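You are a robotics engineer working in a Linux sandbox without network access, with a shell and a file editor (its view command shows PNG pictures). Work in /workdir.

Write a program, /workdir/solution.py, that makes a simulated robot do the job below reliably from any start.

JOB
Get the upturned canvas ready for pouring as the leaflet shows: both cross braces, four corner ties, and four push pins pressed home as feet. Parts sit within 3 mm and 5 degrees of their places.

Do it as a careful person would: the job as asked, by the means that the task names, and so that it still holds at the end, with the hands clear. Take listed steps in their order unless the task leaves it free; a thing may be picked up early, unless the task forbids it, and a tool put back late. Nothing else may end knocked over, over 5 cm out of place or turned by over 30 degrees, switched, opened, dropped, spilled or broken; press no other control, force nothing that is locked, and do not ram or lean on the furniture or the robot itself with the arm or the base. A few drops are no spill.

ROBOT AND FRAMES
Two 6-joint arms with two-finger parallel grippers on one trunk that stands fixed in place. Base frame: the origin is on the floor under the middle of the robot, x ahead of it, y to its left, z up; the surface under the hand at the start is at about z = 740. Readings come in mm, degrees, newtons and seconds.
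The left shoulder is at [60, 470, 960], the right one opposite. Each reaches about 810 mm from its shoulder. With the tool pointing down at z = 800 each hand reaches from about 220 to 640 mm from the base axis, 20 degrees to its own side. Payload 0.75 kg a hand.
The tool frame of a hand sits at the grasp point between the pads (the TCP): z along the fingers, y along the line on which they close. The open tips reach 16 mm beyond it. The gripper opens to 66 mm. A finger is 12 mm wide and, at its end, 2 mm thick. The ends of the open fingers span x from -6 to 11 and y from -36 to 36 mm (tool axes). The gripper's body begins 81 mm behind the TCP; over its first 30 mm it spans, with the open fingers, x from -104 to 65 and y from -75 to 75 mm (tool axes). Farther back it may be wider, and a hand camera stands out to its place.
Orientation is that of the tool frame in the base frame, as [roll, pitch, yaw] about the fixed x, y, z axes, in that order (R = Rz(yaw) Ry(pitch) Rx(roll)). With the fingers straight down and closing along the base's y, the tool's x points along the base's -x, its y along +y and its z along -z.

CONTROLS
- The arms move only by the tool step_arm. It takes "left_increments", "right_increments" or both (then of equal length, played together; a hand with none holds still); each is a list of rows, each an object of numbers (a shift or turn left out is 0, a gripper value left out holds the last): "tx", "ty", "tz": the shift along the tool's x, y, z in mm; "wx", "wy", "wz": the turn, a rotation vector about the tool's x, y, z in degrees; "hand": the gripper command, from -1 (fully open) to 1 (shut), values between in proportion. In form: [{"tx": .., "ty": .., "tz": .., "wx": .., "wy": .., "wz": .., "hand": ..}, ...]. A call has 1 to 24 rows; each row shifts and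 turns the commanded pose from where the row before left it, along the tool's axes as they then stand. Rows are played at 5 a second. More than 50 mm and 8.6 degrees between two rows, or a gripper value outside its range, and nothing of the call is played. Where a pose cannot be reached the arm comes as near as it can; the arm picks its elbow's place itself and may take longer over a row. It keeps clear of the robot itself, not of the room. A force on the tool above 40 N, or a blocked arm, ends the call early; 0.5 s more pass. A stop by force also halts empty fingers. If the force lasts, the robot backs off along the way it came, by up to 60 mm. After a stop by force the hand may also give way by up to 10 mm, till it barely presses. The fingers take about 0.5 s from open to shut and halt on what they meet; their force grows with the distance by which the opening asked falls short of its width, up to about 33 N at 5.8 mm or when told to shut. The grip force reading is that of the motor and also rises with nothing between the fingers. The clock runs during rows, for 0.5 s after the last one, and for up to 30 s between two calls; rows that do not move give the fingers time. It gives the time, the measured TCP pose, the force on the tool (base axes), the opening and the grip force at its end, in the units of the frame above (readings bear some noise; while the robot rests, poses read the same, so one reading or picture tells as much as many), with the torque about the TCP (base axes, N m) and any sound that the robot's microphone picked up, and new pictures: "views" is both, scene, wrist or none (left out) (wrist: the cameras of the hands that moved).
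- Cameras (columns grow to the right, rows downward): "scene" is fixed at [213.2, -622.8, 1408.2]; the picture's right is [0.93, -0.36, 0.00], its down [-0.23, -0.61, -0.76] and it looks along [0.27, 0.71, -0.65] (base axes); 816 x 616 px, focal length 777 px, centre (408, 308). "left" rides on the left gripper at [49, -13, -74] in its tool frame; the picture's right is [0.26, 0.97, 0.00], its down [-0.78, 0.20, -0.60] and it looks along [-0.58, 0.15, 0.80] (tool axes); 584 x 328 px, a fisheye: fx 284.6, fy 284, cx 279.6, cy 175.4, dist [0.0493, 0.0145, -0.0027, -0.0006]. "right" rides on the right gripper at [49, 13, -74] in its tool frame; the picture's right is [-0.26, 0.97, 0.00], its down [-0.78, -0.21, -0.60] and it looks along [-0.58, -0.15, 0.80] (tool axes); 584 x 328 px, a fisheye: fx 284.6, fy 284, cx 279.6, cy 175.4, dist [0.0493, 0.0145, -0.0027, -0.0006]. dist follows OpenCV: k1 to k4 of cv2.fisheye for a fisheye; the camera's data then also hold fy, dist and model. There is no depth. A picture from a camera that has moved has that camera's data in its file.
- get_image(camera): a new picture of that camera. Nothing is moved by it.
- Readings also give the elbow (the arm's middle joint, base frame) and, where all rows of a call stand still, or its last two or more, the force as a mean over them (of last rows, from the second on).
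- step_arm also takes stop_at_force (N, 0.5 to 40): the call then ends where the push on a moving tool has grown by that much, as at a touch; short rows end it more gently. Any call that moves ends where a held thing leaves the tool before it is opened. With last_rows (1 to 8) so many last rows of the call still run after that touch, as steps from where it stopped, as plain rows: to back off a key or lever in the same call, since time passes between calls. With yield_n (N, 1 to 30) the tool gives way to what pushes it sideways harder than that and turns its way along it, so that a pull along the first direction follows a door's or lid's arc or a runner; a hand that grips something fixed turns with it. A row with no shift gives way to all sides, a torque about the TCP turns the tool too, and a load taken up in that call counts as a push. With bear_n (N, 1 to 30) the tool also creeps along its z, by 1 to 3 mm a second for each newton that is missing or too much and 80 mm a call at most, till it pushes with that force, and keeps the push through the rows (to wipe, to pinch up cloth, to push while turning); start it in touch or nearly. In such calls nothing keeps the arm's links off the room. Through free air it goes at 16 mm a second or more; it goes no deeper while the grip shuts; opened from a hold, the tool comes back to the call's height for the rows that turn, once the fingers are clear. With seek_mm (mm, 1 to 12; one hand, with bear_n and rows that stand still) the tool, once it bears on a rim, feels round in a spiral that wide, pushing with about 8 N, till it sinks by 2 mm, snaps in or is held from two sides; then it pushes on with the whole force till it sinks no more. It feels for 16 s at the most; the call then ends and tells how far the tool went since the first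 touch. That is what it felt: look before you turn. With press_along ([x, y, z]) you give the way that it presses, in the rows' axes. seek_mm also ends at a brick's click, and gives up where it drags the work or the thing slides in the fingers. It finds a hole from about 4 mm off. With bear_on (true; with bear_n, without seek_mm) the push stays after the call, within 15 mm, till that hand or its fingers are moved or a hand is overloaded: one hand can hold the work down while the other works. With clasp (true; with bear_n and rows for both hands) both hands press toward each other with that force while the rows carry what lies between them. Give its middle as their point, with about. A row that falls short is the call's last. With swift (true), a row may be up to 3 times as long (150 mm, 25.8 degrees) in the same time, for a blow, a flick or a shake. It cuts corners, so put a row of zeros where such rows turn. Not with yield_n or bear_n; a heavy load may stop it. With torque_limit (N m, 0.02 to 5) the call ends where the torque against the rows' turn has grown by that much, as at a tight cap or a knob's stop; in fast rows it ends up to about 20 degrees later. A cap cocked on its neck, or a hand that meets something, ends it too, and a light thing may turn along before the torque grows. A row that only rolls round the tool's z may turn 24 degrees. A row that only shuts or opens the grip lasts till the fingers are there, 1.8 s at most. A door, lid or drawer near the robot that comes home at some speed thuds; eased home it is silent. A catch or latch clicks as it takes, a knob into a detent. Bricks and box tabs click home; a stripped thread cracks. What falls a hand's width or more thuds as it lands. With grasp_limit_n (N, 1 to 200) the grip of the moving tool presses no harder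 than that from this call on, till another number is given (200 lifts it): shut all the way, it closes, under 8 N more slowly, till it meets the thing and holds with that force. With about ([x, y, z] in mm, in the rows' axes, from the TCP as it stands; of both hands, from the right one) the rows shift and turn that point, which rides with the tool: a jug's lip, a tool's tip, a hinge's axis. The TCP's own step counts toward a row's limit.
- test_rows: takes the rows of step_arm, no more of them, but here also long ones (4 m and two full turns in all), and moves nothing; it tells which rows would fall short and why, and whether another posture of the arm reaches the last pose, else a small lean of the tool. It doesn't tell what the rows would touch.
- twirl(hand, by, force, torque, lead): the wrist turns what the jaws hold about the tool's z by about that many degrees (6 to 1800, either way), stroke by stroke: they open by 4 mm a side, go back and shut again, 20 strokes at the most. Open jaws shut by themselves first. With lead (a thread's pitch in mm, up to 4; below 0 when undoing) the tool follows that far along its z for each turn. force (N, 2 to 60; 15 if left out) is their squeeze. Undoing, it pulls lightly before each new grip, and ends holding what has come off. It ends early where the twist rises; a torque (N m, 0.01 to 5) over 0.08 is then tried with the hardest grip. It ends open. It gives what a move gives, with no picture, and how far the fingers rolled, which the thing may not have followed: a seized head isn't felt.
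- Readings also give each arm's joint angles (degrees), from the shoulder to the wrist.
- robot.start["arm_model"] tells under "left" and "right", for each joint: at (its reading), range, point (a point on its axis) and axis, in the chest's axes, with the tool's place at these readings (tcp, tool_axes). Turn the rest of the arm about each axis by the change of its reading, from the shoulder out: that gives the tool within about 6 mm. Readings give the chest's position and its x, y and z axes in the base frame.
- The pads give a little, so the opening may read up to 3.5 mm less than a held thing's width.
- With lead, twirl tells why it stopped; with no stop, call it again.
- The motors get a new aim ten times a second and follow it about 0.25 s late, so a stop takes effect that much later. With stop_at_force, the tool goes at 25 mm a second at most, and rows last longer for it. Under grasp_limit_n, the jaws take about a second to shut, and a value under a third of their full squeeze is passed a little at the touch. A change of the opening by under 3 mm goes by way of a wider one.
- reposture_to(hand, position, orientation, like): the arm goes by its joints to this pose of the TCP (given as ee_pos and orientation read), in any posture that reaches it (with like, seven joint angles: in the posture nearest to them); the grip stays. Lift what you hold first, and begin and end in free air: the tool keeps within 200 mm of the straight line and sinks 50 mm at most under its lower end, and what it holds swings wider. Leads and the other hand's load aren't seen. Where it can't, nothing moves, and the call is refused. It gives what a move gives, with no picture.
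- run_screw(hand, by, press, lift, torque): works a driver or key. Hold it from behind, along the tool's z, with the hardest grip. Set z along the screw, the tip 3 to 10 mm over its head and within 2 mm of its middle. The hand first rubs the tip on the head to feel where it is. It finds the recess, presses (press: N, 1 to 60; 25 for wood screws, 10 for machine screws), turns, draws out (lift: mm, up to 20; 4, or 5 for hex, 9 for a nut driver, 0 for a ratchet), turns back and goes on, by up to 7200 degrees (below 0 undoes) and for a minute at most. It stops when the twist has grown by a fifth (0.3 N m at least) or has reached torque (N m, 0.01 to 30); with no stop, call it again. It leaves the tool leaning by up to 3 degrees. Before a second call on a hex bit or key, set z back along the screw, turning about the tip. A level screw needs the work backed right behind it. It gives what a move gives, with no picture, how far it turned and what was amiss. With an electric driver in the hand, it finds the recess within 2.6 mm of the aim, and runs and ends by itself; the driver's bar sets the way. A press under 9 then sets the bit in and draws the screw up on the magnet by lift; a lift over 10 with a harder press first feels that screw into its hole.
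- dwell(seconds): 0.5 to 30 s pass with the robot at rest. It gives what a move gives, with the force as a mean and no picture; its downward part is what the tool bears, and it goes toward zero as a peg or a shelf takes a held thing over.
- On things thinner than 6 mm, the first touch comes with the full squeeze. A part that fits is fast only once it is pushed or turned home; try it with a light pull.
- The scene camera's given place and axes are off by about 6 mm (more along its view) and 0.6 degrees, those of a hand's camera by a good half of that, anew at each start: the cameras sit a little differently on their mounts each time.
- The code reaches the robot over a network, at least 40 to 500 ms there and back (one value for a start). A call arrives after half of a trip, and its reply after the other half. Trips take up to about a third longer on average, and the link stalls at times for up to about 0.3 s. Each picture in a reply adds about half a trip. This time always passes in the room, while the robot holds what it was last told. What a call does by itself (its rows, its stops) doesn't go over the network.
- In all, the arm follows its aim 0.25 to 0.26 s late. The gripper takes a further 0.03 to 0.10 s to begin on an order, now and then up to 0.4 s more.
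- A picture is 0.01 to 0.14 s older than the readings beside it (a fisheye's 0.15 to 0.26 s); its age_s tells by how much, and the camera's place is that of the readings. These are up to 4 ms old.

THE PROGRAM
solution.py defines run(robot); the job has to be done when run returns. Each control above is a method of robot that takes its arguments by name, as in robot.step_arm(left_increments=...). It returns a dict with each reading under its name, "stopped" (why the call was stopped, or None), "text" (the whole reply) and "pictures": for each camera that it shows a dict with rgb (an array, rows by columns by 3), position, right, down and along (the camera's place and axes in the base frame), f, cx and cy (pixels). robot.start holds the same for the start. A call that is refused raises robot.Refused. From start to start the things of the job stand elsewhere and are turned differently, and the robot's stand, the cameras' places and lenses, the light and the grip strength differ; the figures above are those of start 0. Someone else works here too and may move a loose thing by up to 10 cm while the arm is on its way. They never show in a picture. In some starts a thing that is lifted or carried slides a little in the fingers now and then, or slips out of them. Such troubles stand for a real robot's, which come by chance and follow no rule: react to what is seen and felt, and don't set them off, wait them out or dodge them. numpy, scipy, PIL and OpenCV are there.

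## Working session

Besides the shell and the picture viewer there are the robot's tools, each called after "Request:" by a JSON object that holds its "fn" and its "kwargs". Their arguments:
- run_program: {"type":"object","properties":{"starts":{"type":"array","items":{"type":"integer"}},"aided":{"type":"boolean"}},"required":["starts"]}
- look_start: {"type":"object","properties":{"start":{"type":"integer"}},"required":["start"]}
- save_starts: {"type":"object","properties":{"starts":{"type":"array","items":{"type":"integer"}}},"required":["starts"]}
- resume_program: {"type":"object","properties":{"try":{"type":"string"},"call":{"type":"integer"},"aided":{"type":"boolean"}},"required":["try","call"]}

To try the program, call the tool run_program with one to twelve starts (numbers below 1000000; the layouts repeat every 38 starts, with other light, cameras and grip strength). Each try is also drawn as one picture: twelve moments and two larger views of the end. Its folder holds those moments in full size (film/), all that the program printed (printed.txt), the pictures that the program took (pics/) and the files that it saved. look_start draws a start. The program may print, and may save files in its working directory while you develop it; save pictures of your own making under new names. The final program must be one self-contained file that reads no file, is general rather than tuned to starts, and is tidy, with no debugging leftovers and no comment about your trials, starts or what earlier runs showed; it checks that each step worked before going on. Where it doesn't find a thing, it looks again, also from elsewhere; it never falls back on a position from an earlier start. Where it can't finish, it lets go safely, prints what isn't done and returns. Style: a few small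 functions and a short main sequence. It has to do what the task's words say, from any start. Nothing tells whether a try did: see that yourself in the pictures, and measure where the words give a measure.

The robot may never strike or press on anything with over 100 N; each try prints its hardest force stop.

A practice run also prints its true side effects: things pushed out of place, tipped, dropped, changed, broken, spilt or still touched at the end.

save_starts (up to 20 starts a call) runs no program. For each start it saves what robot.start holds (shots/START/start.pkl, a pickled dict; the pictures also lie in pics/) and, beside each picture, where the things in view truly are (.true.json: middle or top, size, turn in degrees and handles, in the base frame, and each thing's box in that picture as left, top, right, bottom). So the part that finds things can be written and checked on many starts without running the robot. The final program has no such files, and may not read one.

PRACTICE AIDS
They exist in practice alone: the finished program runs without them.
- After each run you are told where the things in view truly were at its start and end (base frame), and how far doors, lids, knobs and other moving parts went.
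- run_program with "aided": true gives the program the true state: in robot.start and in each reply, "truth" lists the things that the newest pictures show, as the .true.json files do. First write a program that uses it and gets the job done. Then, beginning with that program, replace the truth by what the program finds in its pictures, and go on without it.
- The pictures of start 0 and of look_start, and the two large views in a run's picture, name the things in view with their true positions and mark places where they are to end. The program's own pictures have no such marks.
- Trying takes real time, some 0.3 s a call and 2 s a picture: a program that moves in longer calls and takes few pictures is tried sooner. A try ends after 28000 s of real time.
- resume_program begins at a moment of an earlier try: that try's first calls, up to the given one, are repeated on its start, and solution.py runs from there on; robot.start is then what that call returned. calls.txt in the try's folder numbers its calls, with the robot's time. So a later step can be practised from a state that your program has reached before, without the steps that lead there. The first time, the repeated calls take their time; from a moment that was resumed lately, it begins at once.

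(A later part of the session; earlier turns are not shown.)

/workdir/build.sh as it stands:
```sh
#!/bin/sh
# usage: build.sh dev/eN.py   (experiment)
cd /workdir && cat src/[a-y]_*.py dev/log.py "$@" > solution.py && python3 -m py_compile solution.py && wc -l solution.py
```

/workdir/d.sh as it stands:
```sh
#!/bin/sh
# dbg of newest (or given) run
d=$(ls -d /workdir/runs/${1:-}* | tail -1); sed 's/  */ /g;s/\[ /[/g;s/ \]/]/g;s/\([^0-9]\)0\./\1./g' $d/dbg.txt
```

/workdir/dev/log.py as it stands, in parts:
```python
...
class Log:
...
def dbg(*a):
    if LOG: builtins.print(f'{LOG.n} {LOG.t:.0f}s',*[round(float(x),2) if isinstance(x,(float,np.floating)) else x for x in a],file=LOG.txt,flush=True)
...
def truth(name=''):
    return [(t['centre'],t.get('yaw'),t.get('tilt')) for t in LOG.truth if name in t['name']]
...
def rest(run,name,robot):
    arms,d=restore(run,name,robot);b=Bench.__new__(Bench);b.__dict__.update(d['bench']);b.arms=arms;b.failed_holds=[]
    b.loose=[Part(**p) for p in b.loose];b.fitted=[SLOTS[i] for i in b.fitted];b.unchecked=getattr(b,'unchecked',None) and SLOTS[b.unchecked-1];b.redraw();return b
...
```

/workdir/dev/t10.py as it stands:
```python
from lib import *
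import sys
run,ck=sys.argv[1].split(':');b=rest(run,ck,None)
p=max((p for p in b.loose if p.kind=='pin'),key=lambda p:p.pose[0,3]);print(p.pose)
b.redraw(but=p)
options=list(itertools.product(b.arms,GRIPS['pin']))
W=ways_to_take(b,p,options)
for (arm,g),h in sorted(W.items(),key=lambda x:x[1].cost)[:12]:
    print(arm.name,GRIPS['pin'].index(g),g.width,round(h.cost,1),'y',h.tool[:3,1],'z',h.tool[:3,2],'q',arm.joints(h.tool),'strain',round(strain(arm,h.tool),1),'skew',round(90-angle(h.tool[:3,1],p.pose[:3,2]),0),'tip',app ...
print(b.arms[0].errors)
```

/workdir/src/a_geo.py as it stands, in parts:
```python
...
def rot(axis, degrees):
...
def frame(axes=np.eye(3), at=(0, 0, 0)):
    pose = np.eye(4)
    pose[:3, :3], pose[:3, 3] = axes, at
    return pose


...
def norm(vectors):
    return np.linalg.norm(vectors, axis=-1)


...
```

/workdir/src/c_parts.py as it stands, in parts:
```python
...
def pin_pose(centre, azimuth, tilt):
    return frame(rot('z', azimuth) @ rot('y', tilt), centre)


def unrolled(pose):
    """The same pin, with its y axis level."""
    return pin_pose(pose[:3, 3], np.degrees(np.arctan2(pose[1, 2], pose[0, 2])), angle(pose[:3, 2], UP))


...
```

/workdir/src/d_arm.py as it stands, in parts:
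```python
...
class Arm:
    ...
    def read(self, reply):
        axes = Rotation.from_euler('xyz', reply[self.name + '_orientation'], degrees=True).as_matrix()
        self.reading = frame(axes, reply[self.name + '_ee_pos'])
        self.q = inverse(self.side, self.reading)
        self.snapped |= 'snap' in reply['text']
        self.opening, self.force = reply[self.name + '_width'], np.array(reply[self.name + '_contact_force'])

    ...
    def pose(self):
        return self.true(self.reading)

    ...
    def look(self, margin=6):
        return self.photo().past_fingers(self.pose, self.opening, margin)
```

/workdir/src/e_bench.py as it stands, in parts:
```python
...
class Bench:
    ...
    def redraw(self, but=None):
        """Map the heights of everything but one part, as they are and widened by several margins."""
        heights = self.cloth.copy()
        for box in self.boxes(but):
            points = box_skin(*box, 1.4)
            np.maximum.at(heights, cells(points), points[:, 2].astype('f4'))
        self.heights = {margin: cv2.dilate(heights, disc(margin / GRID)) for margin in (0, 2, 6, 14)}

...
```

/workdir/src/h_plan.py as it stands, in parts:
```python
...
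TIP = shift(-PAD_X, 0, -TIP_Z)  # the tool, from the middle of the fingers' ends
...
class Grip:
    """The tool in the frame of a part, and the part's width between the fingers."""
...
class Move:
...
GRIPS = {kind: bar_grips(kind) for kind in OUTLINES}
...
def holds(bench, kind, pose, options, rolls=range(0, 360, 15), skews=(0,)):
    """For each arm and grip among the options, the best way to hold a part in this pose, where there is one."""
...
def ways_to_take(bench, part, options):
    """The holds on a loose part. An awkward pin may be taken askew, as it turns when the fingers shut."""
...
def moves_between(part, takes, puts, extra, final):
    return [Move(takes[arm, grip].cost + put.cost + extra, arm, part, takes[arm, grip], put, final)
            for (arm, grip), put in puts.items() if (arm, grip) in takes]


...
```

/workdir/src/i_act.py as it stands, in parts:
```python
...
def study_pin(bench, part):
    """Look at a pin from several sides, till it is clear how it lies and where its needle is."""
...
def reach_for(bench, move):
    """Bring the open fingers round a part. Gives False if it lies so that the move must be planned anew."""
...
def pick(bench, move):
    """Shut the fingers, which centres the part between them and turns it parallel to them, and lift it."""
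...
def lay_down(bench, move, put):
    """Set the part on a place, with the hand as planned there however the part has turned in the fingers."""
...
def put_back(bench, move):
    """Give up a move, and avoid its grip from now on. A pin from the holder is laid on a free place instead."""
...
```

View /workdir/tmp/a.jpg

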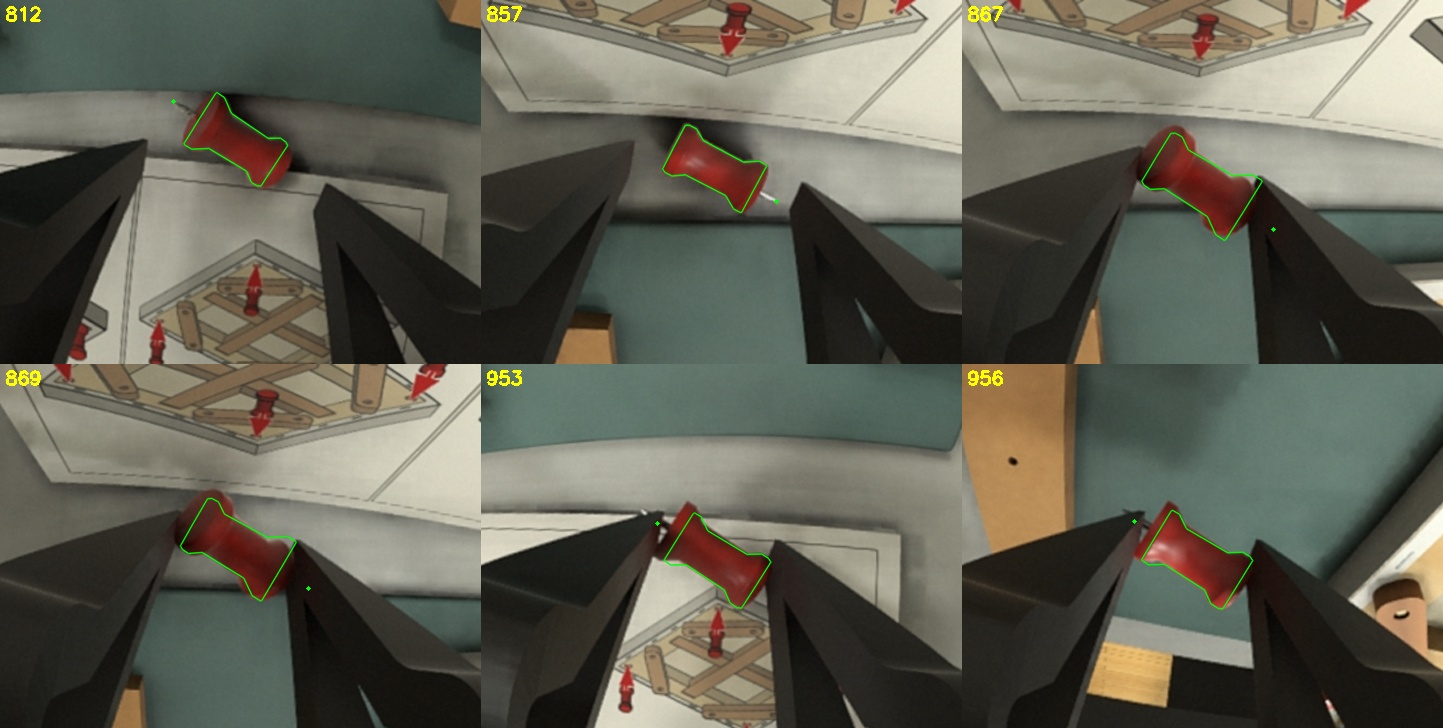

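```bash
cd /workdir; python3 - <<'E'
import glob,re,numpy as np
for d in sorted(glob.glob('runs/0*')):
    try:L=open(d+'/dbg.txt').read().split('\n')
    except Exception:continue
    for i,l in enumerate(L):
        w=l.split()
        if len(w)<3:continue
        if w[2]=='PLAN':last=l
        if w[2]=='at':at=l
        if w[2]=='shut' and w[-1]=='29':print(d[5:],w[0],re.sub(r'\s+',' ',last.split('False')[-1].split(']')[0]),'lean',last.split()[-2],'at',re.sub(r'\s+',' ',at.split('[')[1]),'->',w[3],re.sub(r'\s+',' ',L[i+1])[9:80])
E
cd dev; python3 t10.py 038_start56:9_805 | sed 's/  */ /g'; python3 t11.py 038_start56:9_805 | sed 's/  */ /g' | head -30;python3 t10.py 038_start44:9_653 | sed 's/  */ /g'
```

```text
024_start16 605  15.9 [593.94 157.61 747.96 lean 15.0 at  0.2 -0.72 0.13 -0.05]  -> 28.9  held 28.9 92 1.0 [-1.86 0.09 0.54 0.69 -9.41 0. ]
024_start22 449  16.61 [494.74 247.63 747.99 lean 30.02 at 0.54 0.45 0.77 0.02]  -> 28.0 held 28.0 78 0.83 [ 0.54 0.58 -0.51 -0.13 1.4 0. ]
024_start22 605  15.58 [534.05 162.2 747.37 lean 15.26 at -0.56 -0.23 -0.58 0.15]  -> 28.0  held 28.0 92 0.98 [-0.81 -0.03 0.49 -1.5 -2.86 -0.02]
024_start23 632  15.21 [630.29 151.4 747.8  lean 30.01 at  0.01 0.87 -0.49 -0.12]  -> 28.0  held 28.0 94 0.98 [ 0.38 -0.42 0.27 -0.54 -0.39 -0.01]
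024_start25 647  14.01 [338.18 -48.52 746.88 lean 1.66 at 0.15 0.44 0.79 0.28]  -> 27.8  held 27.8 92 0.98 [-0.47 -0.16 -0.23 -0.06 -1.05 0. ]
024_start29 815  14.37 [433.22 164.45 754.32 lean 1.93 at -0.59 -0.06 -0.6 -0.2 ]  -> 28.1  held 28.1 75 0.99 [ 0.93 -0.9 0.38 0.16 -0.42 -0. ]
024_start29 896  15.58 [543.55 110.88 747.73 lean 15.0 at -0.76 0.71 0.84 -0.1 ]  -> 28.4  held 28.4 89 0.93 [ 0.1 -0.43 -0.41 -1.82 -5.72 -0.02]
024_start6 553  14.06 [687.45 276.24 747.99 lean 45.01 at  0.84 0.68 -0.56 0.19]  -> 27.6  held 27.6 86 0.91 [ 2.07 -2.47 -0.1 -0.04 0.68 0. ]
025_start11 393  26.68 [594.75 127.43 747.53 lean 20.03 at  0.13 -0.88 0.44 -0.14]  -> 28.1 held 28.1 85 0.9 [-0.44 -0.27 0.17 -0.06 -0.4 0. ]
025_start12 1259  14.04 [205.33 217.89 748.75 lean 15.33 at -0.32 -0.12 -0.46 0.17]  -> 27.7 s held 27.7 94 1.0 [-0.18 -0.14 -0.44 -0.36 0.76 -0.01]
025_start12 1393  26.16 [644.52 193.95 746.96 lean 50.0 at  0.65 -0.45 -0.58 0.68]  -> 0.0 s TROUBLE the fingers missed the pin
025_start17 527  16.52 [606.75 148.22 754.24 lean 30.03 at 0.62 0.81 3.21 0.32]  -> 0.0 TROUBLE the fingers missed the pin
025_start17 686  15.13 [631.49 145.64 746.36 lean 30.14 at -0.09 -0.17 -0.17 0.21]  -> 28.2  held 28.2 91 0.95 [ 0.64 1.19 -0.62 -1.1 -3.3 -0.01]
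025_start22 850  14.99 [495.53 247.45 747.71 lean 30.03 at -0.02 -0.28 0.82 -0.07]  -> 27.8  held 27.8 83 0.88 [ 0.24 0.06 -0.48 -0.11 1.02 0. ]
025_start22 998  16.83 [534.92 162.16 747.14 lean 15.11 at  0.43 -0.72 -0.57 0.06]  -> 28.0 s held 28.0 93 0.99 [-0.84 -0.22 0.56 -1.89 -3.35 0.01]
025_start31 383  17.7 [589.92 137.2 747.89 lean 30.0 at 0.11 0.4 0.41 0.22]  -> 28.6 held 28.6 93 0.97 [-0.91 0.52 -0.14 -0.41 -4.55 0.04]
025_start31 644  14.08 [475.79 171.09 754.32 lean 2.61 at  0.28 -0.87 0.61 0.05]  -> 27.8  held 27.8 87 0.95 [ 0.21 -0.68 -0.31 -0.19 1.17 0. ]
025_start31 749  19.74 [605.17 215.14 747.91 lean 40.01 at  0.64 -0.1 1.65 -0.28]  -> 31.3  held 31.3 66 0.66 [ 2.11 1.43 0.39 -0.48 -25.54 0.02]
025_start6 360  15.64 [591.5 82.52 749.84 lean 30.0 at -0.17 -0.96 -0.59 -0.03]  -> 27.6 held 27.6 89 0.97 [ 2.75 -3.58 -0.61 -0.49 1.48 -0. ]
025_start6 720  16.2 [688.45 277.96 748.67 lean 45.06 at -0.43 0.6 0.87 -0.11]  -> 28.0  held 28.0 93 0.99 [ 2.58 -3.59 -0.26 -0.45 -1.44 -0. ]
025_start9 623  16.65 [641.11 260.12 748.09 lean 30.03 at -0.77 -0.06 -0.43 0.25]  -> 30.8  held 30.8 82 0.87 [ -6.55 -0.08 -0.02 -0.7 -17.03 -0.04]
031_start20 653  15.62 [605.36 133.25 752.46 lean 30.12 at  0.68 -0.47 0.85 -0.27]  -> 27.9  held 27.9 89 0.97 [ 0.38 -0.27 -0.3 0.11 1.24 -0.01]
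031_start24 594  14.43 [603.76 129.32 754.27 lean 30.08 at 0.44 0.9 0.3 0.14]  -> 28.1  held 28.1 90 0.96 [ 1.68 3.61 -0.19 -1.7 -1.97 -0.03]
031_start25 530  14.01 [337.41 -47. 747.03 lean 1.37 at  0.07 -0.38 0.87 -0.06]  -> 28.2 held 28.2 87 0.91 [ 0.3 -0.75 -0.06 0.38 -2.21 0.02]
031_start27 618  16.96 [618.21 239.28 746.43 lean 15.06 at 0.28 0.77 0.37 0.07]  -> 28.6  held 28.6 40 0.43 [ -0.27 -4.42 2.32 -1.84 -10.28 -0.03]
031_start27 670  17.6 [607.21 247.84 748.74 lean 15.02 at  0.1 -0.09 1.33 -0.18]  -> 28.8  held 28.8 86 0.9 [-0.36 -3.17 -0.11 -1.88 -6.31 -0.04]
031_start32 629  16.65 [312.42 113.81 752.75 lean 30.0 at -0.34 -0.57 0.04 0. ]  -> 27.7  held 27.7 91 0.97 [ 0.49 0.17 -0.26 0.36 0.89 -0. ]
031_start36 582  17.09 [595.27 183.87 747.48 lean 15.01 at  0.47 -0.17 1.06 0.33]  -> 28.1  held 28.1 89 0.95 [-0.6 1.69 -0.37 -0.17 0.11 -0. ]
031_start49 781  17.65 [545.28 212.74 753.7  lean 0.81 at -0.59 0.81 -0.35 0.07]  -> 27.9  held 27.9 95 0.99 [-0.06 0.55 0.23 0.12 0.27 -0. ]
031_start50 434  15.31 [530.66 245.06 747.61 lean 15.07 at -0.23 -0.25 -0.01 -0.22]  -> 28.1 held 28.1 89 0.97 [-0.12 -0.14 0.39 -1.8 -2.07 0.01]
031_start69 357  17.23 [590.45 137.89 747.58 lean 30.03 at  0.47 -0.15 0.71 0.06]  -> 28.1 held 28.1 91 0.97 [-0.16 0.75 -0.3 -0.32 -0.2 -0. ]
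031_start69 526  14.94 [555.57 241.19 753.64 lean 1.2 at  0.88 -0.13 -0.13 0.09]  -> 28.1 held 28.1 89 0.95 [ 0.46 0.17 -0.16 -0.2 -0.18 0. ]
031_start69 594  17.0 [605.27 215.4 747.48 lean 30.0 at -0.45 0.14 -0.69 -0.08]  -> 28.4  held 28.4 92 1.0 [-0.27 0.88 0.36 1.99 -4.03 0.02]
033_start25 392  44.25 [635.94 58.29 748.5  lean 39.01 at  0.05 0.54 -0.59 0.29]  -> 0.0 TROUBLE the fingers missed the pin
033_start25 438  40.54 [632.77 46.19 748.5  lean 42.04 at -0.59 0.02 -0.65 -0.11]  -> 28.0 held 28.0 91 0.97 [-0.59 -0.23 0.13 -0.05 -0.41 0. ]
035_start41 482  19.65 [534.7 -36.4 748.5 lean 20.04 at  0.6 -0.62 0.71 -0.21]  -> 28.0  held 28.0 88 0.92 [ 0.91 1.5 -0.15 0.5 -0.62 -0. ]
035_start46 552  14.33 [674.51 282.89 748.5  lean 30.02 at  0.83 0.17 -0.22 0.2 ]  -> 29.8 held 29.8 90 0.98 [ -2. -0.31 0.43 0.16 -12. 0.01]
035_start48 738  16.0 [580.4 202.59 748.5  lean 15.03 at  0.67 -0.15 -0.75 0. ]  -> 27.9  held 27.9 93 0.99 [ 0.24 -0.13 -0.13 -0.19 -0.11 -0. ]
038_start44 448  15.83 [590.76 79.56 748.5  lean 30.17 at 0.28 0.97 0.14 0.11]  -> 28.6 held 28.6 82 0.85 [ 2.48 -5.35 0.25 -1.29 6.39 0.01]
038_start44 666  16.0 [687.42 276.26 748.5  lean 45.0 at  0.55 -0.39 0.88 -0.05]  -> 0.0  TROUBLE the fingers missed the pin
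038_start54 359  15.98 [591.8 155.41 749.1  lean 30.3 at -0.01 -0.44 1.09 -0.03]  -> 28.1 held 27.8 91 0.97 [ 1.62 1.97 0.53 0.17 -2.28 -0. ]
038_start56 818  26.05 [538.81 138.91 748.5  lean 24.02 at -0.77 0.27 -0.27 -0.26]  -> 0.0  TROUBLE the fingers missed the pin
038_start56 865  21.68 [542.68 146.66 748.5  lean 20.02 at -0.8 0.59 0.97 0.43]  -> 31.7  held 31.7 49 0.49 [-6.62 -2.46 0.15 0.52 35.64 0.29]
038_start56 951  26.6 [540.09 147.07 748.5  lean 20.01 at  0.97 -0.04 1.5 0.1 ]  -> 31.0  held 31.0 65 0.65 [ 2.68 -6.35 2.19 1.22 -35.04 -0.1 ]
038_start63 389  45.04 [636.7 54. 746.08 lean 39.09 at -0.68 0.22 0.13 0.11]  -> 0.0 TROUBLE the fingers missed the pin
038_start63 585  14.02 [338.01 -46.86 748.5  lean 2.08 at -0.62 -0.55 -0.1 -0.39]  -> 27.8  held 27.8 93 0.97 [ 0.19 -0.48 -0.52 0.53 -0.56 0. ]
[[ -0.01 -0.76 0.65 538.81]
 [ -0.01 0.65 0.76 138.91]
 [ -1. 0. -0.02 748.5 ]
 [ 0. 0. 0. 1. ]]
left 24 29 13.1 y [ 0.26 0.97 -0.02] z [ 0.39 -0.12 -0.91] q [-38.15 46.01 79.52 15.64 33.33 -31.81] strain 0.3 skew 64.0 tip [538.03 139.15 750.33] 50
left 25 29 13.2 y [-0.26 -0.97 0.02] z [ 0.39 -0.12 -0.91] q [-38.36 45.56 80.91 16.17 32.46 147.43] strain 0.4 skew -64.0 tip [538.03 139.15 750.33] 50
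[ 0.43 0.51 -0.71 -0.43 -0.33 -2.46 -0.01 0.06 0.04 0.08 0.07 0.01 -0.02 -0.04 -0.09 -0.09 -0.1 0.01 -0.81 2.06 -1.28 -0.01 -0.06 0.05 -0.18 -0.7 -1.64 -0.32 0.09 0.05]
[538.81 138.91 748.5 ] [ 0.65 0.76 -0.02]
16 -32 f -3.0 b -2.0 [593. 179. 830.] [ 65. 13. -75.] [-29.3 50.1 73. -25.1 43.3 153. ] [ 0.1 -0.39 -0.91] 0.41
16 -24 f -3.7 b 9.7 [590. 181. 834.] [ 65. 26. -75.] [-29.5 47.7 79.5 -30.3 34.5 150.9] [ 0.19 -0.43 -0.88] 0.47
18 -40 f -1.4 b 27.9 [500. 176. 774.] [-21. -35. -33.] [-34.7 47.4 77.6 -2.3 34.6 138.7] [ 0.28 -0.22 -0.93] 0.28
18 -32 f -3.1 b 21.7 [494. 173. 768.] [-21. -35. -33.] [-34.1 45.2 84.4 -8.2 23.9 135.4] [ 0.35 -0.3 -0.89] 0.41
19 -40 f -1.4 b 10.6 [616. 165. 882.] [-106. -24. -98.] [-34.3 47.8 76.5 -2.5 35.3 -40.8] [ 0.28 -0.22 -0.93] -0.28
19 -32 f -3.1 b 21.7 [494. 173. 768.] [ 26. 35. -33.] [-33.6 45.5 83.6 -8.6 24.5 -43.9] [ 0.35 -0.3 -0.89] -0.41
20 -40 f -2.8 b 19.1 [494. 173. 765.] [-21. -35. -33.] [-39.4 45. 87.3 35.4 20.9 100. ] [ 0.52 -0.16 -0.84] 0.28
20 -32 f -3.7 b 11.8 [489. 168. 758.] [-21. -35. -33.] [-39.1 44.1 92.3 57.7 13.3 66.3] [ 0.58 -0.22 -0.79] 0.44
21 -40 f -2.8 b 19.1 [494. 173. 765.] [ 26. 35. -33.] [-38.9 45.1 86.6 34. 21.3 -78.2] [ 0.52 -0.16 -0.84] -0.28
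21 -32 f -3.7 b 11.8 [489. 168. 758.] [ 26. 35. -33.] [ -38.6 44. 91.9 55.4 13.3 -111. ] [ 0.58 -0.22 -0.79] -0.44
24 12 f -3.5 b -1.0 [453. 216. 756.] [ 65. 26. -75.] [ -37.3 43.2 103.5 162.8 19.4 -166.7] [ 0.69 -0.39 -0.62] -0.02
24 16 f 0.1 b 2.9 [449. 209. 760.] [ 65. 26. -75.] [ -38.7 43. 102. 145.6 17.4 -153.5] [ 0.69 -0.33 -0.64] -0.02
24 20 f 2.0 b 6.8 [444. 203. 764.] [ 65. 26. -75.] [ -40. 43. 100.1 125.7 16.5 -137.6] [ 0.69 -0.28 -0.67] -0.02
24 24 f 3.4 b 25.8 [445. 195. 783.] [ 65. 26. -75.] [-39.9 43. 92.7 57.6 15.8 -72.5] [ 0.59 -0.19 -0.79] -0.02
24 28 f 6.7 b 32.3 [504. 193. 778.] [ 26. 45. -33.] [-39.9 44.1 86.8 34.6 23.8 -52.9] [ 0.51 -0.13 -0.85] -0.02
24 32 f 6.7 b 29.4 [488. 185. 786.] [ 30. 37. -45.] [-40.7 44.7 85.7 37.2 26.4 -59.3] [ 0.52 -0.1 -0.85] -0.02
24 40 f 8.9 b 15.9 [616. 164. 887.] [-106. 24. -98.] [-37.8 51.8 65.1 10. 52.1 -39.3] [ 0.24 -0.02 -0.97] -0.02
25 16 f -1.6 b -1.4 [390. 235. 789.] [-106. -24. -126.] [-38. 42.2 96.7 75.7 8. 96.8] [ 0.58 -0.28 -0.77] 0.02
25 20 f -0.1 b 4.7 [399. 218. 762.] [-106. -24. -98.] [-39.4 42.5 97.3 92.3 11.7 76. ] [ 0.62 -0.25 -0.74] 0.02
25 24 f 3.4 b 15.7 [396. 208. 773.] [-106. -24. -98.] [-40.1 42.9 93.7 60.6 15.4 104.2] [ 0.59 -0.19 -0.79] 0.02
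25 28 f 6.7 b 31.9 [395. 197. 789.] [-106. -24. -98.] [-40.1 43.9 88. 36. 23.1 125.4] [ 0.51 -0.13 -0.85] 0.02
25 32 f 6.7 b 29.4 [488. 185. 786.] [-26. -37. -45.] [-41. 44.5 86.8 38.5 25.8 119.1] [ 0.52 -0.1 -0.85] 0.02
25 40 f 9.1 b 36.8 [585. 166. 850.] [ 65. -26. -75.] [-37.2 53.3 61.6 6.5 57.1 143.6] [ 0.17 -0.02 -0.98] 0.02
[[ 0. -0.6 0.8 687.42]
 [ 0. 0.8 0.6 276.26]
 [ -1. 0. 0. 748.5 ]
 [ 0. 0. 0. 1. ]]
left 24 29 4.0 y [0.8 0.6 0. ] z [ 0.43 -0.56 -0.71] q [ -8.31 58.3 64.42 -54.29 38.95 84.29] strain 0.0 skew 90.0 tip [686.57 277.39 749.91] 44
left 25 29 4.0 y [-0.8 -0.6 -0. ] z [ 0.43 -0.56 -0.71] q [ -8.04 58.26 65.3 -55.26 38.68 -94.28] strain 0.0 skew -90.0 tip [686.57 277.39 749.91] 44
left 20 18 10.5 y [ 0.58 -0.77 0.26] z [ 0.54 0.12 -0.83] q [-23.71 59.77 56.59 32.72 42.01 94.5 ] strain 0.2 skew 0.0 tip [691.97 278.35 747.37] 26
left 21 18 10.5 y [-0.58 0.77 -0.26] z [ 0.54 0.12 -0.83] q [-23.29 59.88 55.85 32.14 42.37 -84.44] strain 0.3 skew -0.0 tip [691.97 278.35 747.37] 26
left 18 18 13.0 y [ 0.58 -0.77 0.26] z [ 0.36 -0.04 -0.93] q [-19.24 63.48 44.71 7.92 53.47 117.76] strain 4.1 skew 0.0 tip [690.19 276.67 746.33] 26
left 19 18 14.0 y [-0.58 0.77 -0.26] z [ 0.36 -0.04 -0.93] q [-18.84 64.18 43.03 7.67 54.4 -61.51] strain 5.2 skew -0.0 tip [690.19 276.67 746.33] 26
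left 16 18 20.5 y [ 0.52 -0.7 0.5 ] z [ 0.3 -0.4 -0.87] q [-11.88 62.32 49.5 -23.92 50.27 144.02] strain 2.1 skew 0.0 tip [689.33 273.75 747.82] 22
left 17 18 21.6 y [-0.52 0.7 -0.5 ] z [ 0.3 -0.4 -0.87] q [-11.51 63.3 47.48 -23.66 51.35 -36.03] strain 3.1 skew -0.0 tip [689.33 273.75 747.82] 22
left 23 18 22.3 y [-0.52 0.7 -0.5 ] z [ 0.78 0.14 -0.61] q [ -25.72 56.63 73.01 84.56 29.87 -146.03] strain 0.8 skew -0.0 tip [694.57 279.66 750.57] 22
[ 0.39 0.37 -0.47 -2.14 -2.17 2.06 0.07 0.1 -0.08 0.02 0.16 0.03 0.15 -0.09 -0.13 -0.14 -0.03 -0.07 1.41 -1.86 1.31 -0.15 -0.06 0.03 2.83 1.21 -4.46 0.26 0.04 0. ]
```

```bash
cd /workdir && cat > dev/e34.py <<'E'
def run(robot):
    robot=Log(robot)
    bench=rest('038_start63','6_364',robot);arm=bench.arms[0]
    part=min((p for p in bench.loose if p.kind=='pin'),key=lambda p:norm(p.pose[:2,3]-(364,214)))
    home=pin_pose((470,130,754.5),50,90)
    def recover():
        for _ in range(4):
            study_pin(bench,part);bench.redraw(but=part)
            opts=[(arm,g) for g in GRIPS['pin']]
            ms=moves_between(part,ways_to_take(bench,part,opts),holds(bench,'pin',home,opts,(-20,0,20,160,180,200)),0,False)
            m=min(ms,key=lambda m:m.cost)
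            try:
                if reach_for(bench,m):
                    pick(bench,m);lay_down(bench,m,m.put);return
            except Trouble as t:
                dbg('TROUBLE',t);put_back(bench,m)
    recover()
    for skew,depth in ((20,-4.4),(0,-4.4),(0,1),(20,1),(-20,1),(-20,-4.4),(20,-2),(-20,-2),(0,0),(30,0),(-30,0)):
      for limit in (6,200):
        study_pin(bench,part);bench.redraw(but=part)
        gs=[Grip(frame(rot('y',90)@rot('z',t),(depth,0,0))@TIP,29+4*(depth>-1),8,False) for t in (90,-90)]
        W=holds(bench,'pin',unrolled(part.pose),[(arm,g) for g in gs],(38,-38),(skew,))
        if not W:recover();continue
        h=min(W.values(),key=lambda h:h.cost);m=Move(0,arm,part,h,h,False)
        if not reach_for(bench,m):continue
        before=arm.pose
        arm.grip=1.;arm.read(robot.step_arm(left_increments=[dict(hand=1.)]*8,grasp_limit_n=limit))
        try:
            pick(bench,m)
        except Trouble as t:dbg('TROUBLE',t)
        dbg('RESULT',skew,depth,limit,arm.opening,m.held[:3,3],m.held[:3,2])
        if arm.loaded:
            P=holds(bench,'pin',home,[(arm,h.grip)],(38,-38))
            lay_down(bench,m,min(P.values(),key=lambda h:h.cost,default=h))
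            arm.read(robot.step_arm(left_increments=[dict(hand=arm.grip)],grasp_limit_n=200))
        else:
            arm.read(robot.step_arm(left_increments=[dict(hand=-.5)],grasp_limit_n=200));arm.grip=-.5
        arm.look();t=min(truth('push pin'),key=lambda t:norm(t[0]-part.pose[:3,3]));dbg('now',t,part.pose[:3,3])
        part.pose[:3,3]=np.add(t[0],(1,6,0))
        if norm(part.pose[:2,3]-home[:2,3])>22:recover()
E
./build.sh dev/e34.py
```

```text
1804 solution.py
```

Request:
{"fn": "resume_program", "kwargs": {"try": "038_start63", "call": 364, "aided": true}}

```text
start 63: the program ran to its end; ended at 1819 s after 763 calls; force stops 0; side effects: none; picture: runs/039_start63/film.png
truly, at the start (base frame, mm): upturned canvas middle [485.0, -48.0, 759.0], turned -90.0 degrees; cross brace middle [485.0, 98.0, 751.0], turned -180.0 degrees; cross brace middle [485.0, 146.0, 751.0], turned -180.0 degrees; corner tie middle [407.0, -246.0, 750.0], turned -87.0 degrees; corner tie middle [361.0, -259.0, 750.0], turned 85.0 degrees; corner tie middle [511.0, -246.0, 750.0], turned -89.0 degrees; corner tie middle [596.0, -244.0, 750.0], turned 89.0 degrees; red push pin middle [359.0, 163.0, 755.0], turned 9.0 degrees; red push pin middle [338.0, -55.0, 749.0], turned 6.0 degrees; red push pin middle [636.0, 49.0, 749.0], turned 7.0 degrees; red push pin middle [362.0, 211.0, 755.0], turned -103.0 degrees; prep board middle [485.0, -48.0, 748.0], turned -90.0 degrees; purple t-shirt middle [449.0, -447.0, 761.0], its own corners (two of the hem, then the upper outer ends) [[406.0, -455.0, 745.0], [392.0, -428.0, 742.0], [435.0, -492.0, 741.0], [392.0, -374.0, 741.0]], the middle of its top edge [488.0, -458.0, 746.0], 27% lying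 open; leaflet middle [743.0, -76.0, 873.0], turned -90.0 degrees; yellow t-shirt middle [462.0, 330.0, 763.0], its own corners (two of the hem, then the upper outer ends) [[371.0, 339.0, 742.0], [420.0, 261.0, 755.0], [487.0, 229.0, 751.0], [460.0, 437.0, 741.0]], the middle of its top edge [553.0, 266.0, 754.0], 24% lying open
truly, at the end (base frame, mm): upturned canvas middle [488.0, -48.0, 759.0], turned -90.0 degrees; cross brace middle [488.0, -48.0, 760.0], turned 90.0 degrees; cross brace middle [488.0, -48.0, 760.0], turned -180.0 degrees; corner tie middle [554.0, -113.0, 769.0], turned 45.0 degrees; corner tie middle [554.0, 18.0, 769.0], turned 135.0 degrees; corner tie middle [422.0, -113.0, 769.0], turned -45.0 degrees; corner tie middle [422.0, 18.0, 769.0], turned 45.0 degrees; red push pin middle [359.0, 163.0, 755.0], turned 9.0 degrees; red push pin middle [338.0, -55.0, 749.0], turned 6.0 degrees; red push pin middle [636.0, 49.0, 749.0], turned 7.0 degrees; red push pin middle [468.0, 123.0, 755.0], turned 142.0 degrees; prep board middle [485.0, -48.0, 748.0], turned -90.0 degrees; yellow t-shirt middle [462.0, 330.0, 763.0], its own corners (two of the hem, then the upper outer ends) [[371.0, 339.0, 742.0], [420.0, 261.0, 755.0], [487.0, 229.0, 751.0], [460.0, 437.0, 741.0]], the middle of its top edge [553.0, 266.0, 754.0], 24% lying open; teal paint jar middle [400.0, -650.0, 772.0], turned -100.0 degrees; purple t-shirt middle [449.0, -447.0, 761.0], its own corners (two of the hem, then the upper outer ends) [[406.0, -455.0, 745.0], [392.0, -428.0, 742.0], [435.0, -492.0, 741.0], [392.0, -374.0, 741.0]], the middle of its top edge [488.0, -458.0, 746.0], 27% lying open; gold paint jar middle [385.0, -735.0, 772.0], turned -83.0 degrees
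```

```bash
cd /workdir; ./d.sh 039 | grep -E "RESULT|TROUBLE|now" | cut -c1-110
```

```text
595 1000s RESULT 20 1 6 36.4 [-2.35 2.03 17.53] [.01 .94 -.35]
607 1013s now ([465.0, 124.0, 755.0], -50.0, 91) [471.32 130.31 753.55]
655 1094s RESULT -20 1 6 31.8 [1.89 -.27 15.93] [.03 .98 .2]
668 1108s now ([467.0, 124.0, 755.0], -40.0, 91) [469.37 131.03 753.78]
687 1140s RESULT -20 1 200 31.4 [3.31 -.33 14.65] [.05 .98 .2]
699 1153s now ([466.0, 126.0, 755.0], -36.0, 91) [468.9 131.67 753.51]
750 1238s RESULT -20 -4.4 200 28.0 [3.92 -.11 18.57] [.02 1. .03]
763 1251s now ([465.0, 125.0, 755.0], -61.0, 91) [467.4 131.54 753.38]
820 1342s TROUBLE the fingers missed the pin
820 1342s RESULT 20 -2 200 52.8 [2.73 . 18.] [-.01 1. .]
822 1344s now ([490.0, 77.0, 755.0], -92.0, 91) [470.93 130.63 753.78]
868 1421s RESULT -20 -2 6 28.4 [1.94 .16 19.1] [.01 1. -.01]
879 1432s now ([467.0, 122.0, 755.0], -62.0, 91) [469.5 128.69 753.43]
898 1464s RESULT -20 -2 200 31.2 [3.08 -.01 18.54] [.01 .98 .22]
910 1477s now ([467.0, 122.0, 755.0], -59.0, 91) [469.06 128.52 753.1]
928 1508s RESULT 0 0 6 37.6 [1.27 4.84 15.11] [.02 1. -.03]
942 1522s now ([468.0, 121.0, 755.0], -56.0, 91) [470.9 128.98 753.24]
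996 1620s RESULT 30 0 6 32.6 [.89 -.41 17.32] [-.05 .97 -.23]
1008 1633s now ([462.0, 125.0, 755.0], -43.0, 91) [467.31 131.95 753.39]
1032 1674s RESULT 30 0 200 31.6 [.74 .62 18.6] [.07 -.75 .66]
1043 1687s now ([464.0, 125.0, 755.0], -43.0, 91) [463.75 133.74 753.04]
1064 1725s RESULT -30 0 6 32.8 [2.12 -.36 15.05] [.04 .96 .26]
1077 1739s now ([466.0, 124.0, 755.0], -43.0, 91) [466.44 131.99 752.98]
1097 1772s TROUBLE the fingers missed the pin
1097 1772s RESULT -30 0 200 59.2 [2.23 . 16.76] [.02 1. -.01]
1099 1773s now ([501.0, 76.0, 755.0], 139.0, 91) [467.76 132.18 753.4]
```

```bash
cd /workdir && ./d.sh 039 | grep -E "RESULT|shut|held|sight|!!" | cut -c1-100 | head -70
```

```text
370 633s sight pin 102 1.0 [-1.01 .35 -.46 .24 2.29 .01]
373 636s sight pin 95 .95 [-.47 -.2 -.03 .05 -.09 -.]
378 641s shut 11.0 18
380 644s held 11.0 85 .83 [1.05 -.03 .09 -.2 .28 -.]
382 647s held 11.0 87 .85 [-.35 .02 -.1 .2 -.16 .]
399 685s sight pin 100 1.0 [-.6 -.1 .2 .05 .8 -.]
401 687s sight pin 100 1.0 [.77 .23 .06 -.01 -.27 -.]
407 693s shut 11.0 18
409 695s held 11.0 80 .8 [-1.6 -. -.16 -.21 .18 .]
411 698s held 11.0 85 .85 [.01 -.01 -. -.05 .4 .]
431 741s sight pin 100 1.0 [.97 .38 .53 -.1 .14 .01]
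433 743s sight pin 100 1.0 [-.93 .19 -.58 -.15 .18 -.]
439 749s shut 10.8 18
441 752s held 10.8 84 .82 [.84 .01 .69 .29 -.88 .]
443 754s held 10.8 81 .79 [.12 -.05 .07 -.04 .46 -.]
463 795s sight pin 100 1.0 [-.88 -.19 .19 -.02 .7 -.]
466 797s sight pin 100 1.0 [.3 .22 .01 .37 -.45 -.02]
470 802s shut 11.0 18
472 804s held 11.0 83 .83 [-.54 -.04 -.71 -.33 .32 .]
474 806s held 11.0 87 .87 [.11 .01 .07 -.02 .08 -.]
494 844s sight pin 100 1.0 [.31 -.13 -.52 -.13 1. .]
496 846s sight pin 100 1.0 [.2 .04 .6 .15 -.1 .02]
503 853s shut 11.0 18
505 855s held 11.0 85 .85 [-.64 -.01 -.67 -.45 .24 -.]
507 858s held 11.0 86 .86 [.05 .01 .03 .06 -.07 -.]
526 897s sight pin 100 1.0 [-.51 -.12 -.21 .03 .89 -.]
529 900s sight pin 100 1.0 [. .1 .01 .2 -.38 -.]
535 906s shut 11.2 18
537 908s held 11.2 86 .86 [-.88 -.07 -.06 -.01 .47 -.]
539 911s held 11.0 86 .86 [. -.03 -.01 .23 .07 .]
557 950s sight pin 100 1.0 [-.73 -.03 .27 -.04 .79 -.01]
560 952s sight pin 100 1.0 [-.07 -.06 -.12 .11 -.33 -.]
566 959s shut 11.0 18
568 961s held 11.0 85 .83 [.2 -.04 -.14 -.12 -.22 .]
570 963s held 11.0 86 .84 [.1 .03 .07 -.01 .21 .]
584 987s sight pin 90 .9 [.03 .48 -1.14 -.51 .88 .02]
587 990s sight pin 93 .93 [-.21 .01 .99 -.49 -1.15 .]
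593 998s shut 36.4 33
595 1000s held 36.4 66 .69 [2.61 -4.31 2.07 -.87 -20.96 -.14]
595 1000s RESULT 20 1 6 36.4 [-2.35 2.03 17.53] [.01 .94 -.35]
597 1003s held 36.4 61 .64 [-.31 .03 .1 -.32 .42 -.]
617 1042s sight pin 100 1.0 [-.68 -.33 .22 .25 .03 .02]
619 1044s sight pin 100 1.0 [1.12 .23 -.41 -. .03 .01]
625 1050s shut 11.0 18
627 1052s held 11.0 81 .81 [-1.56 -.06 -.08 -.2 .2 -.]
629 1055s held 11.0 87 .87 [-.03 .03 -.01 -.18 .43 -.]
643 1079s sight pin 91 .97 [1.02 -. -.66 .47 2.11 -.02]
646 1082s sight pin 91 .95 [.02 -1.07 -.57 1.34 2.12 -.]
653 1092s shut 31.8 33
655 1094s held 31.8 66 .69 [.9 -1.07 -.28 -1.33 11.86 .03]
655 1094s RESULT -20 1 6 31.8 [1.89 -.27 15.93] [.03 .98 .2]
657 1096s held 31.8 59 .61 [.14 .18 .64 -1.47 -1.65 -6.]
675 1127s sight pin 92 .98 [.68 -.09 -.26 1.38 2.99 .03]
678 1129s sight pin 87 .91 [.6 -.58 -.72 .59 1.17 .]
685 1138s shut 31.4 33
687 1140s held 31.4 65 .68 [-.33 .2 -.33 -2.4 11.95 -.1]
687 1140s RESULT -20 1 200 31.4 [3.31 -.33 14.65] [.05 .98 .2]
689 1143s held 31.4 63 .64 [.46 -.38 .24 1.47 1.09 .01]
710 1182s sight pin 100 1.0 [-.38 -.03 .27 .2 -.22 .]
713 1185s sight pin 100 1.0 [-.11 .37 -.36 .06 .14 -.]
719 1191s shut 11.0 18
721 1193s held 11.0 84 .84 [-.12 -.03 .26 .15 .72 -.]
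723 1195s held 11.0 82 .82 [.1 .02 .07 -.01 -.43 -.]
738 1225s sight pin 92 .98 [1.29 -.3 -.48 .51 2.85 .02]
741 1227s sight pin 92 .96 [.06 -.59 .67 .77 1.4 -.03]
748 1236s shut 28.0 29
750 1238s held 28.0 79 .96 [-1.42 .19 -.1 -.95 2.06 .01]
750 1238s RESULT -20 -4.4 200 28.0 [3.92 -.11 18.57] [.02 1. .03]
752 1240s held 28.0 92 .98 [.04 -.2 .11 -.19 -.66 -.]
775 1282s sight pin 98 1.0 [-2.84 -1.06 -.03 .13 -.17 .01]
```

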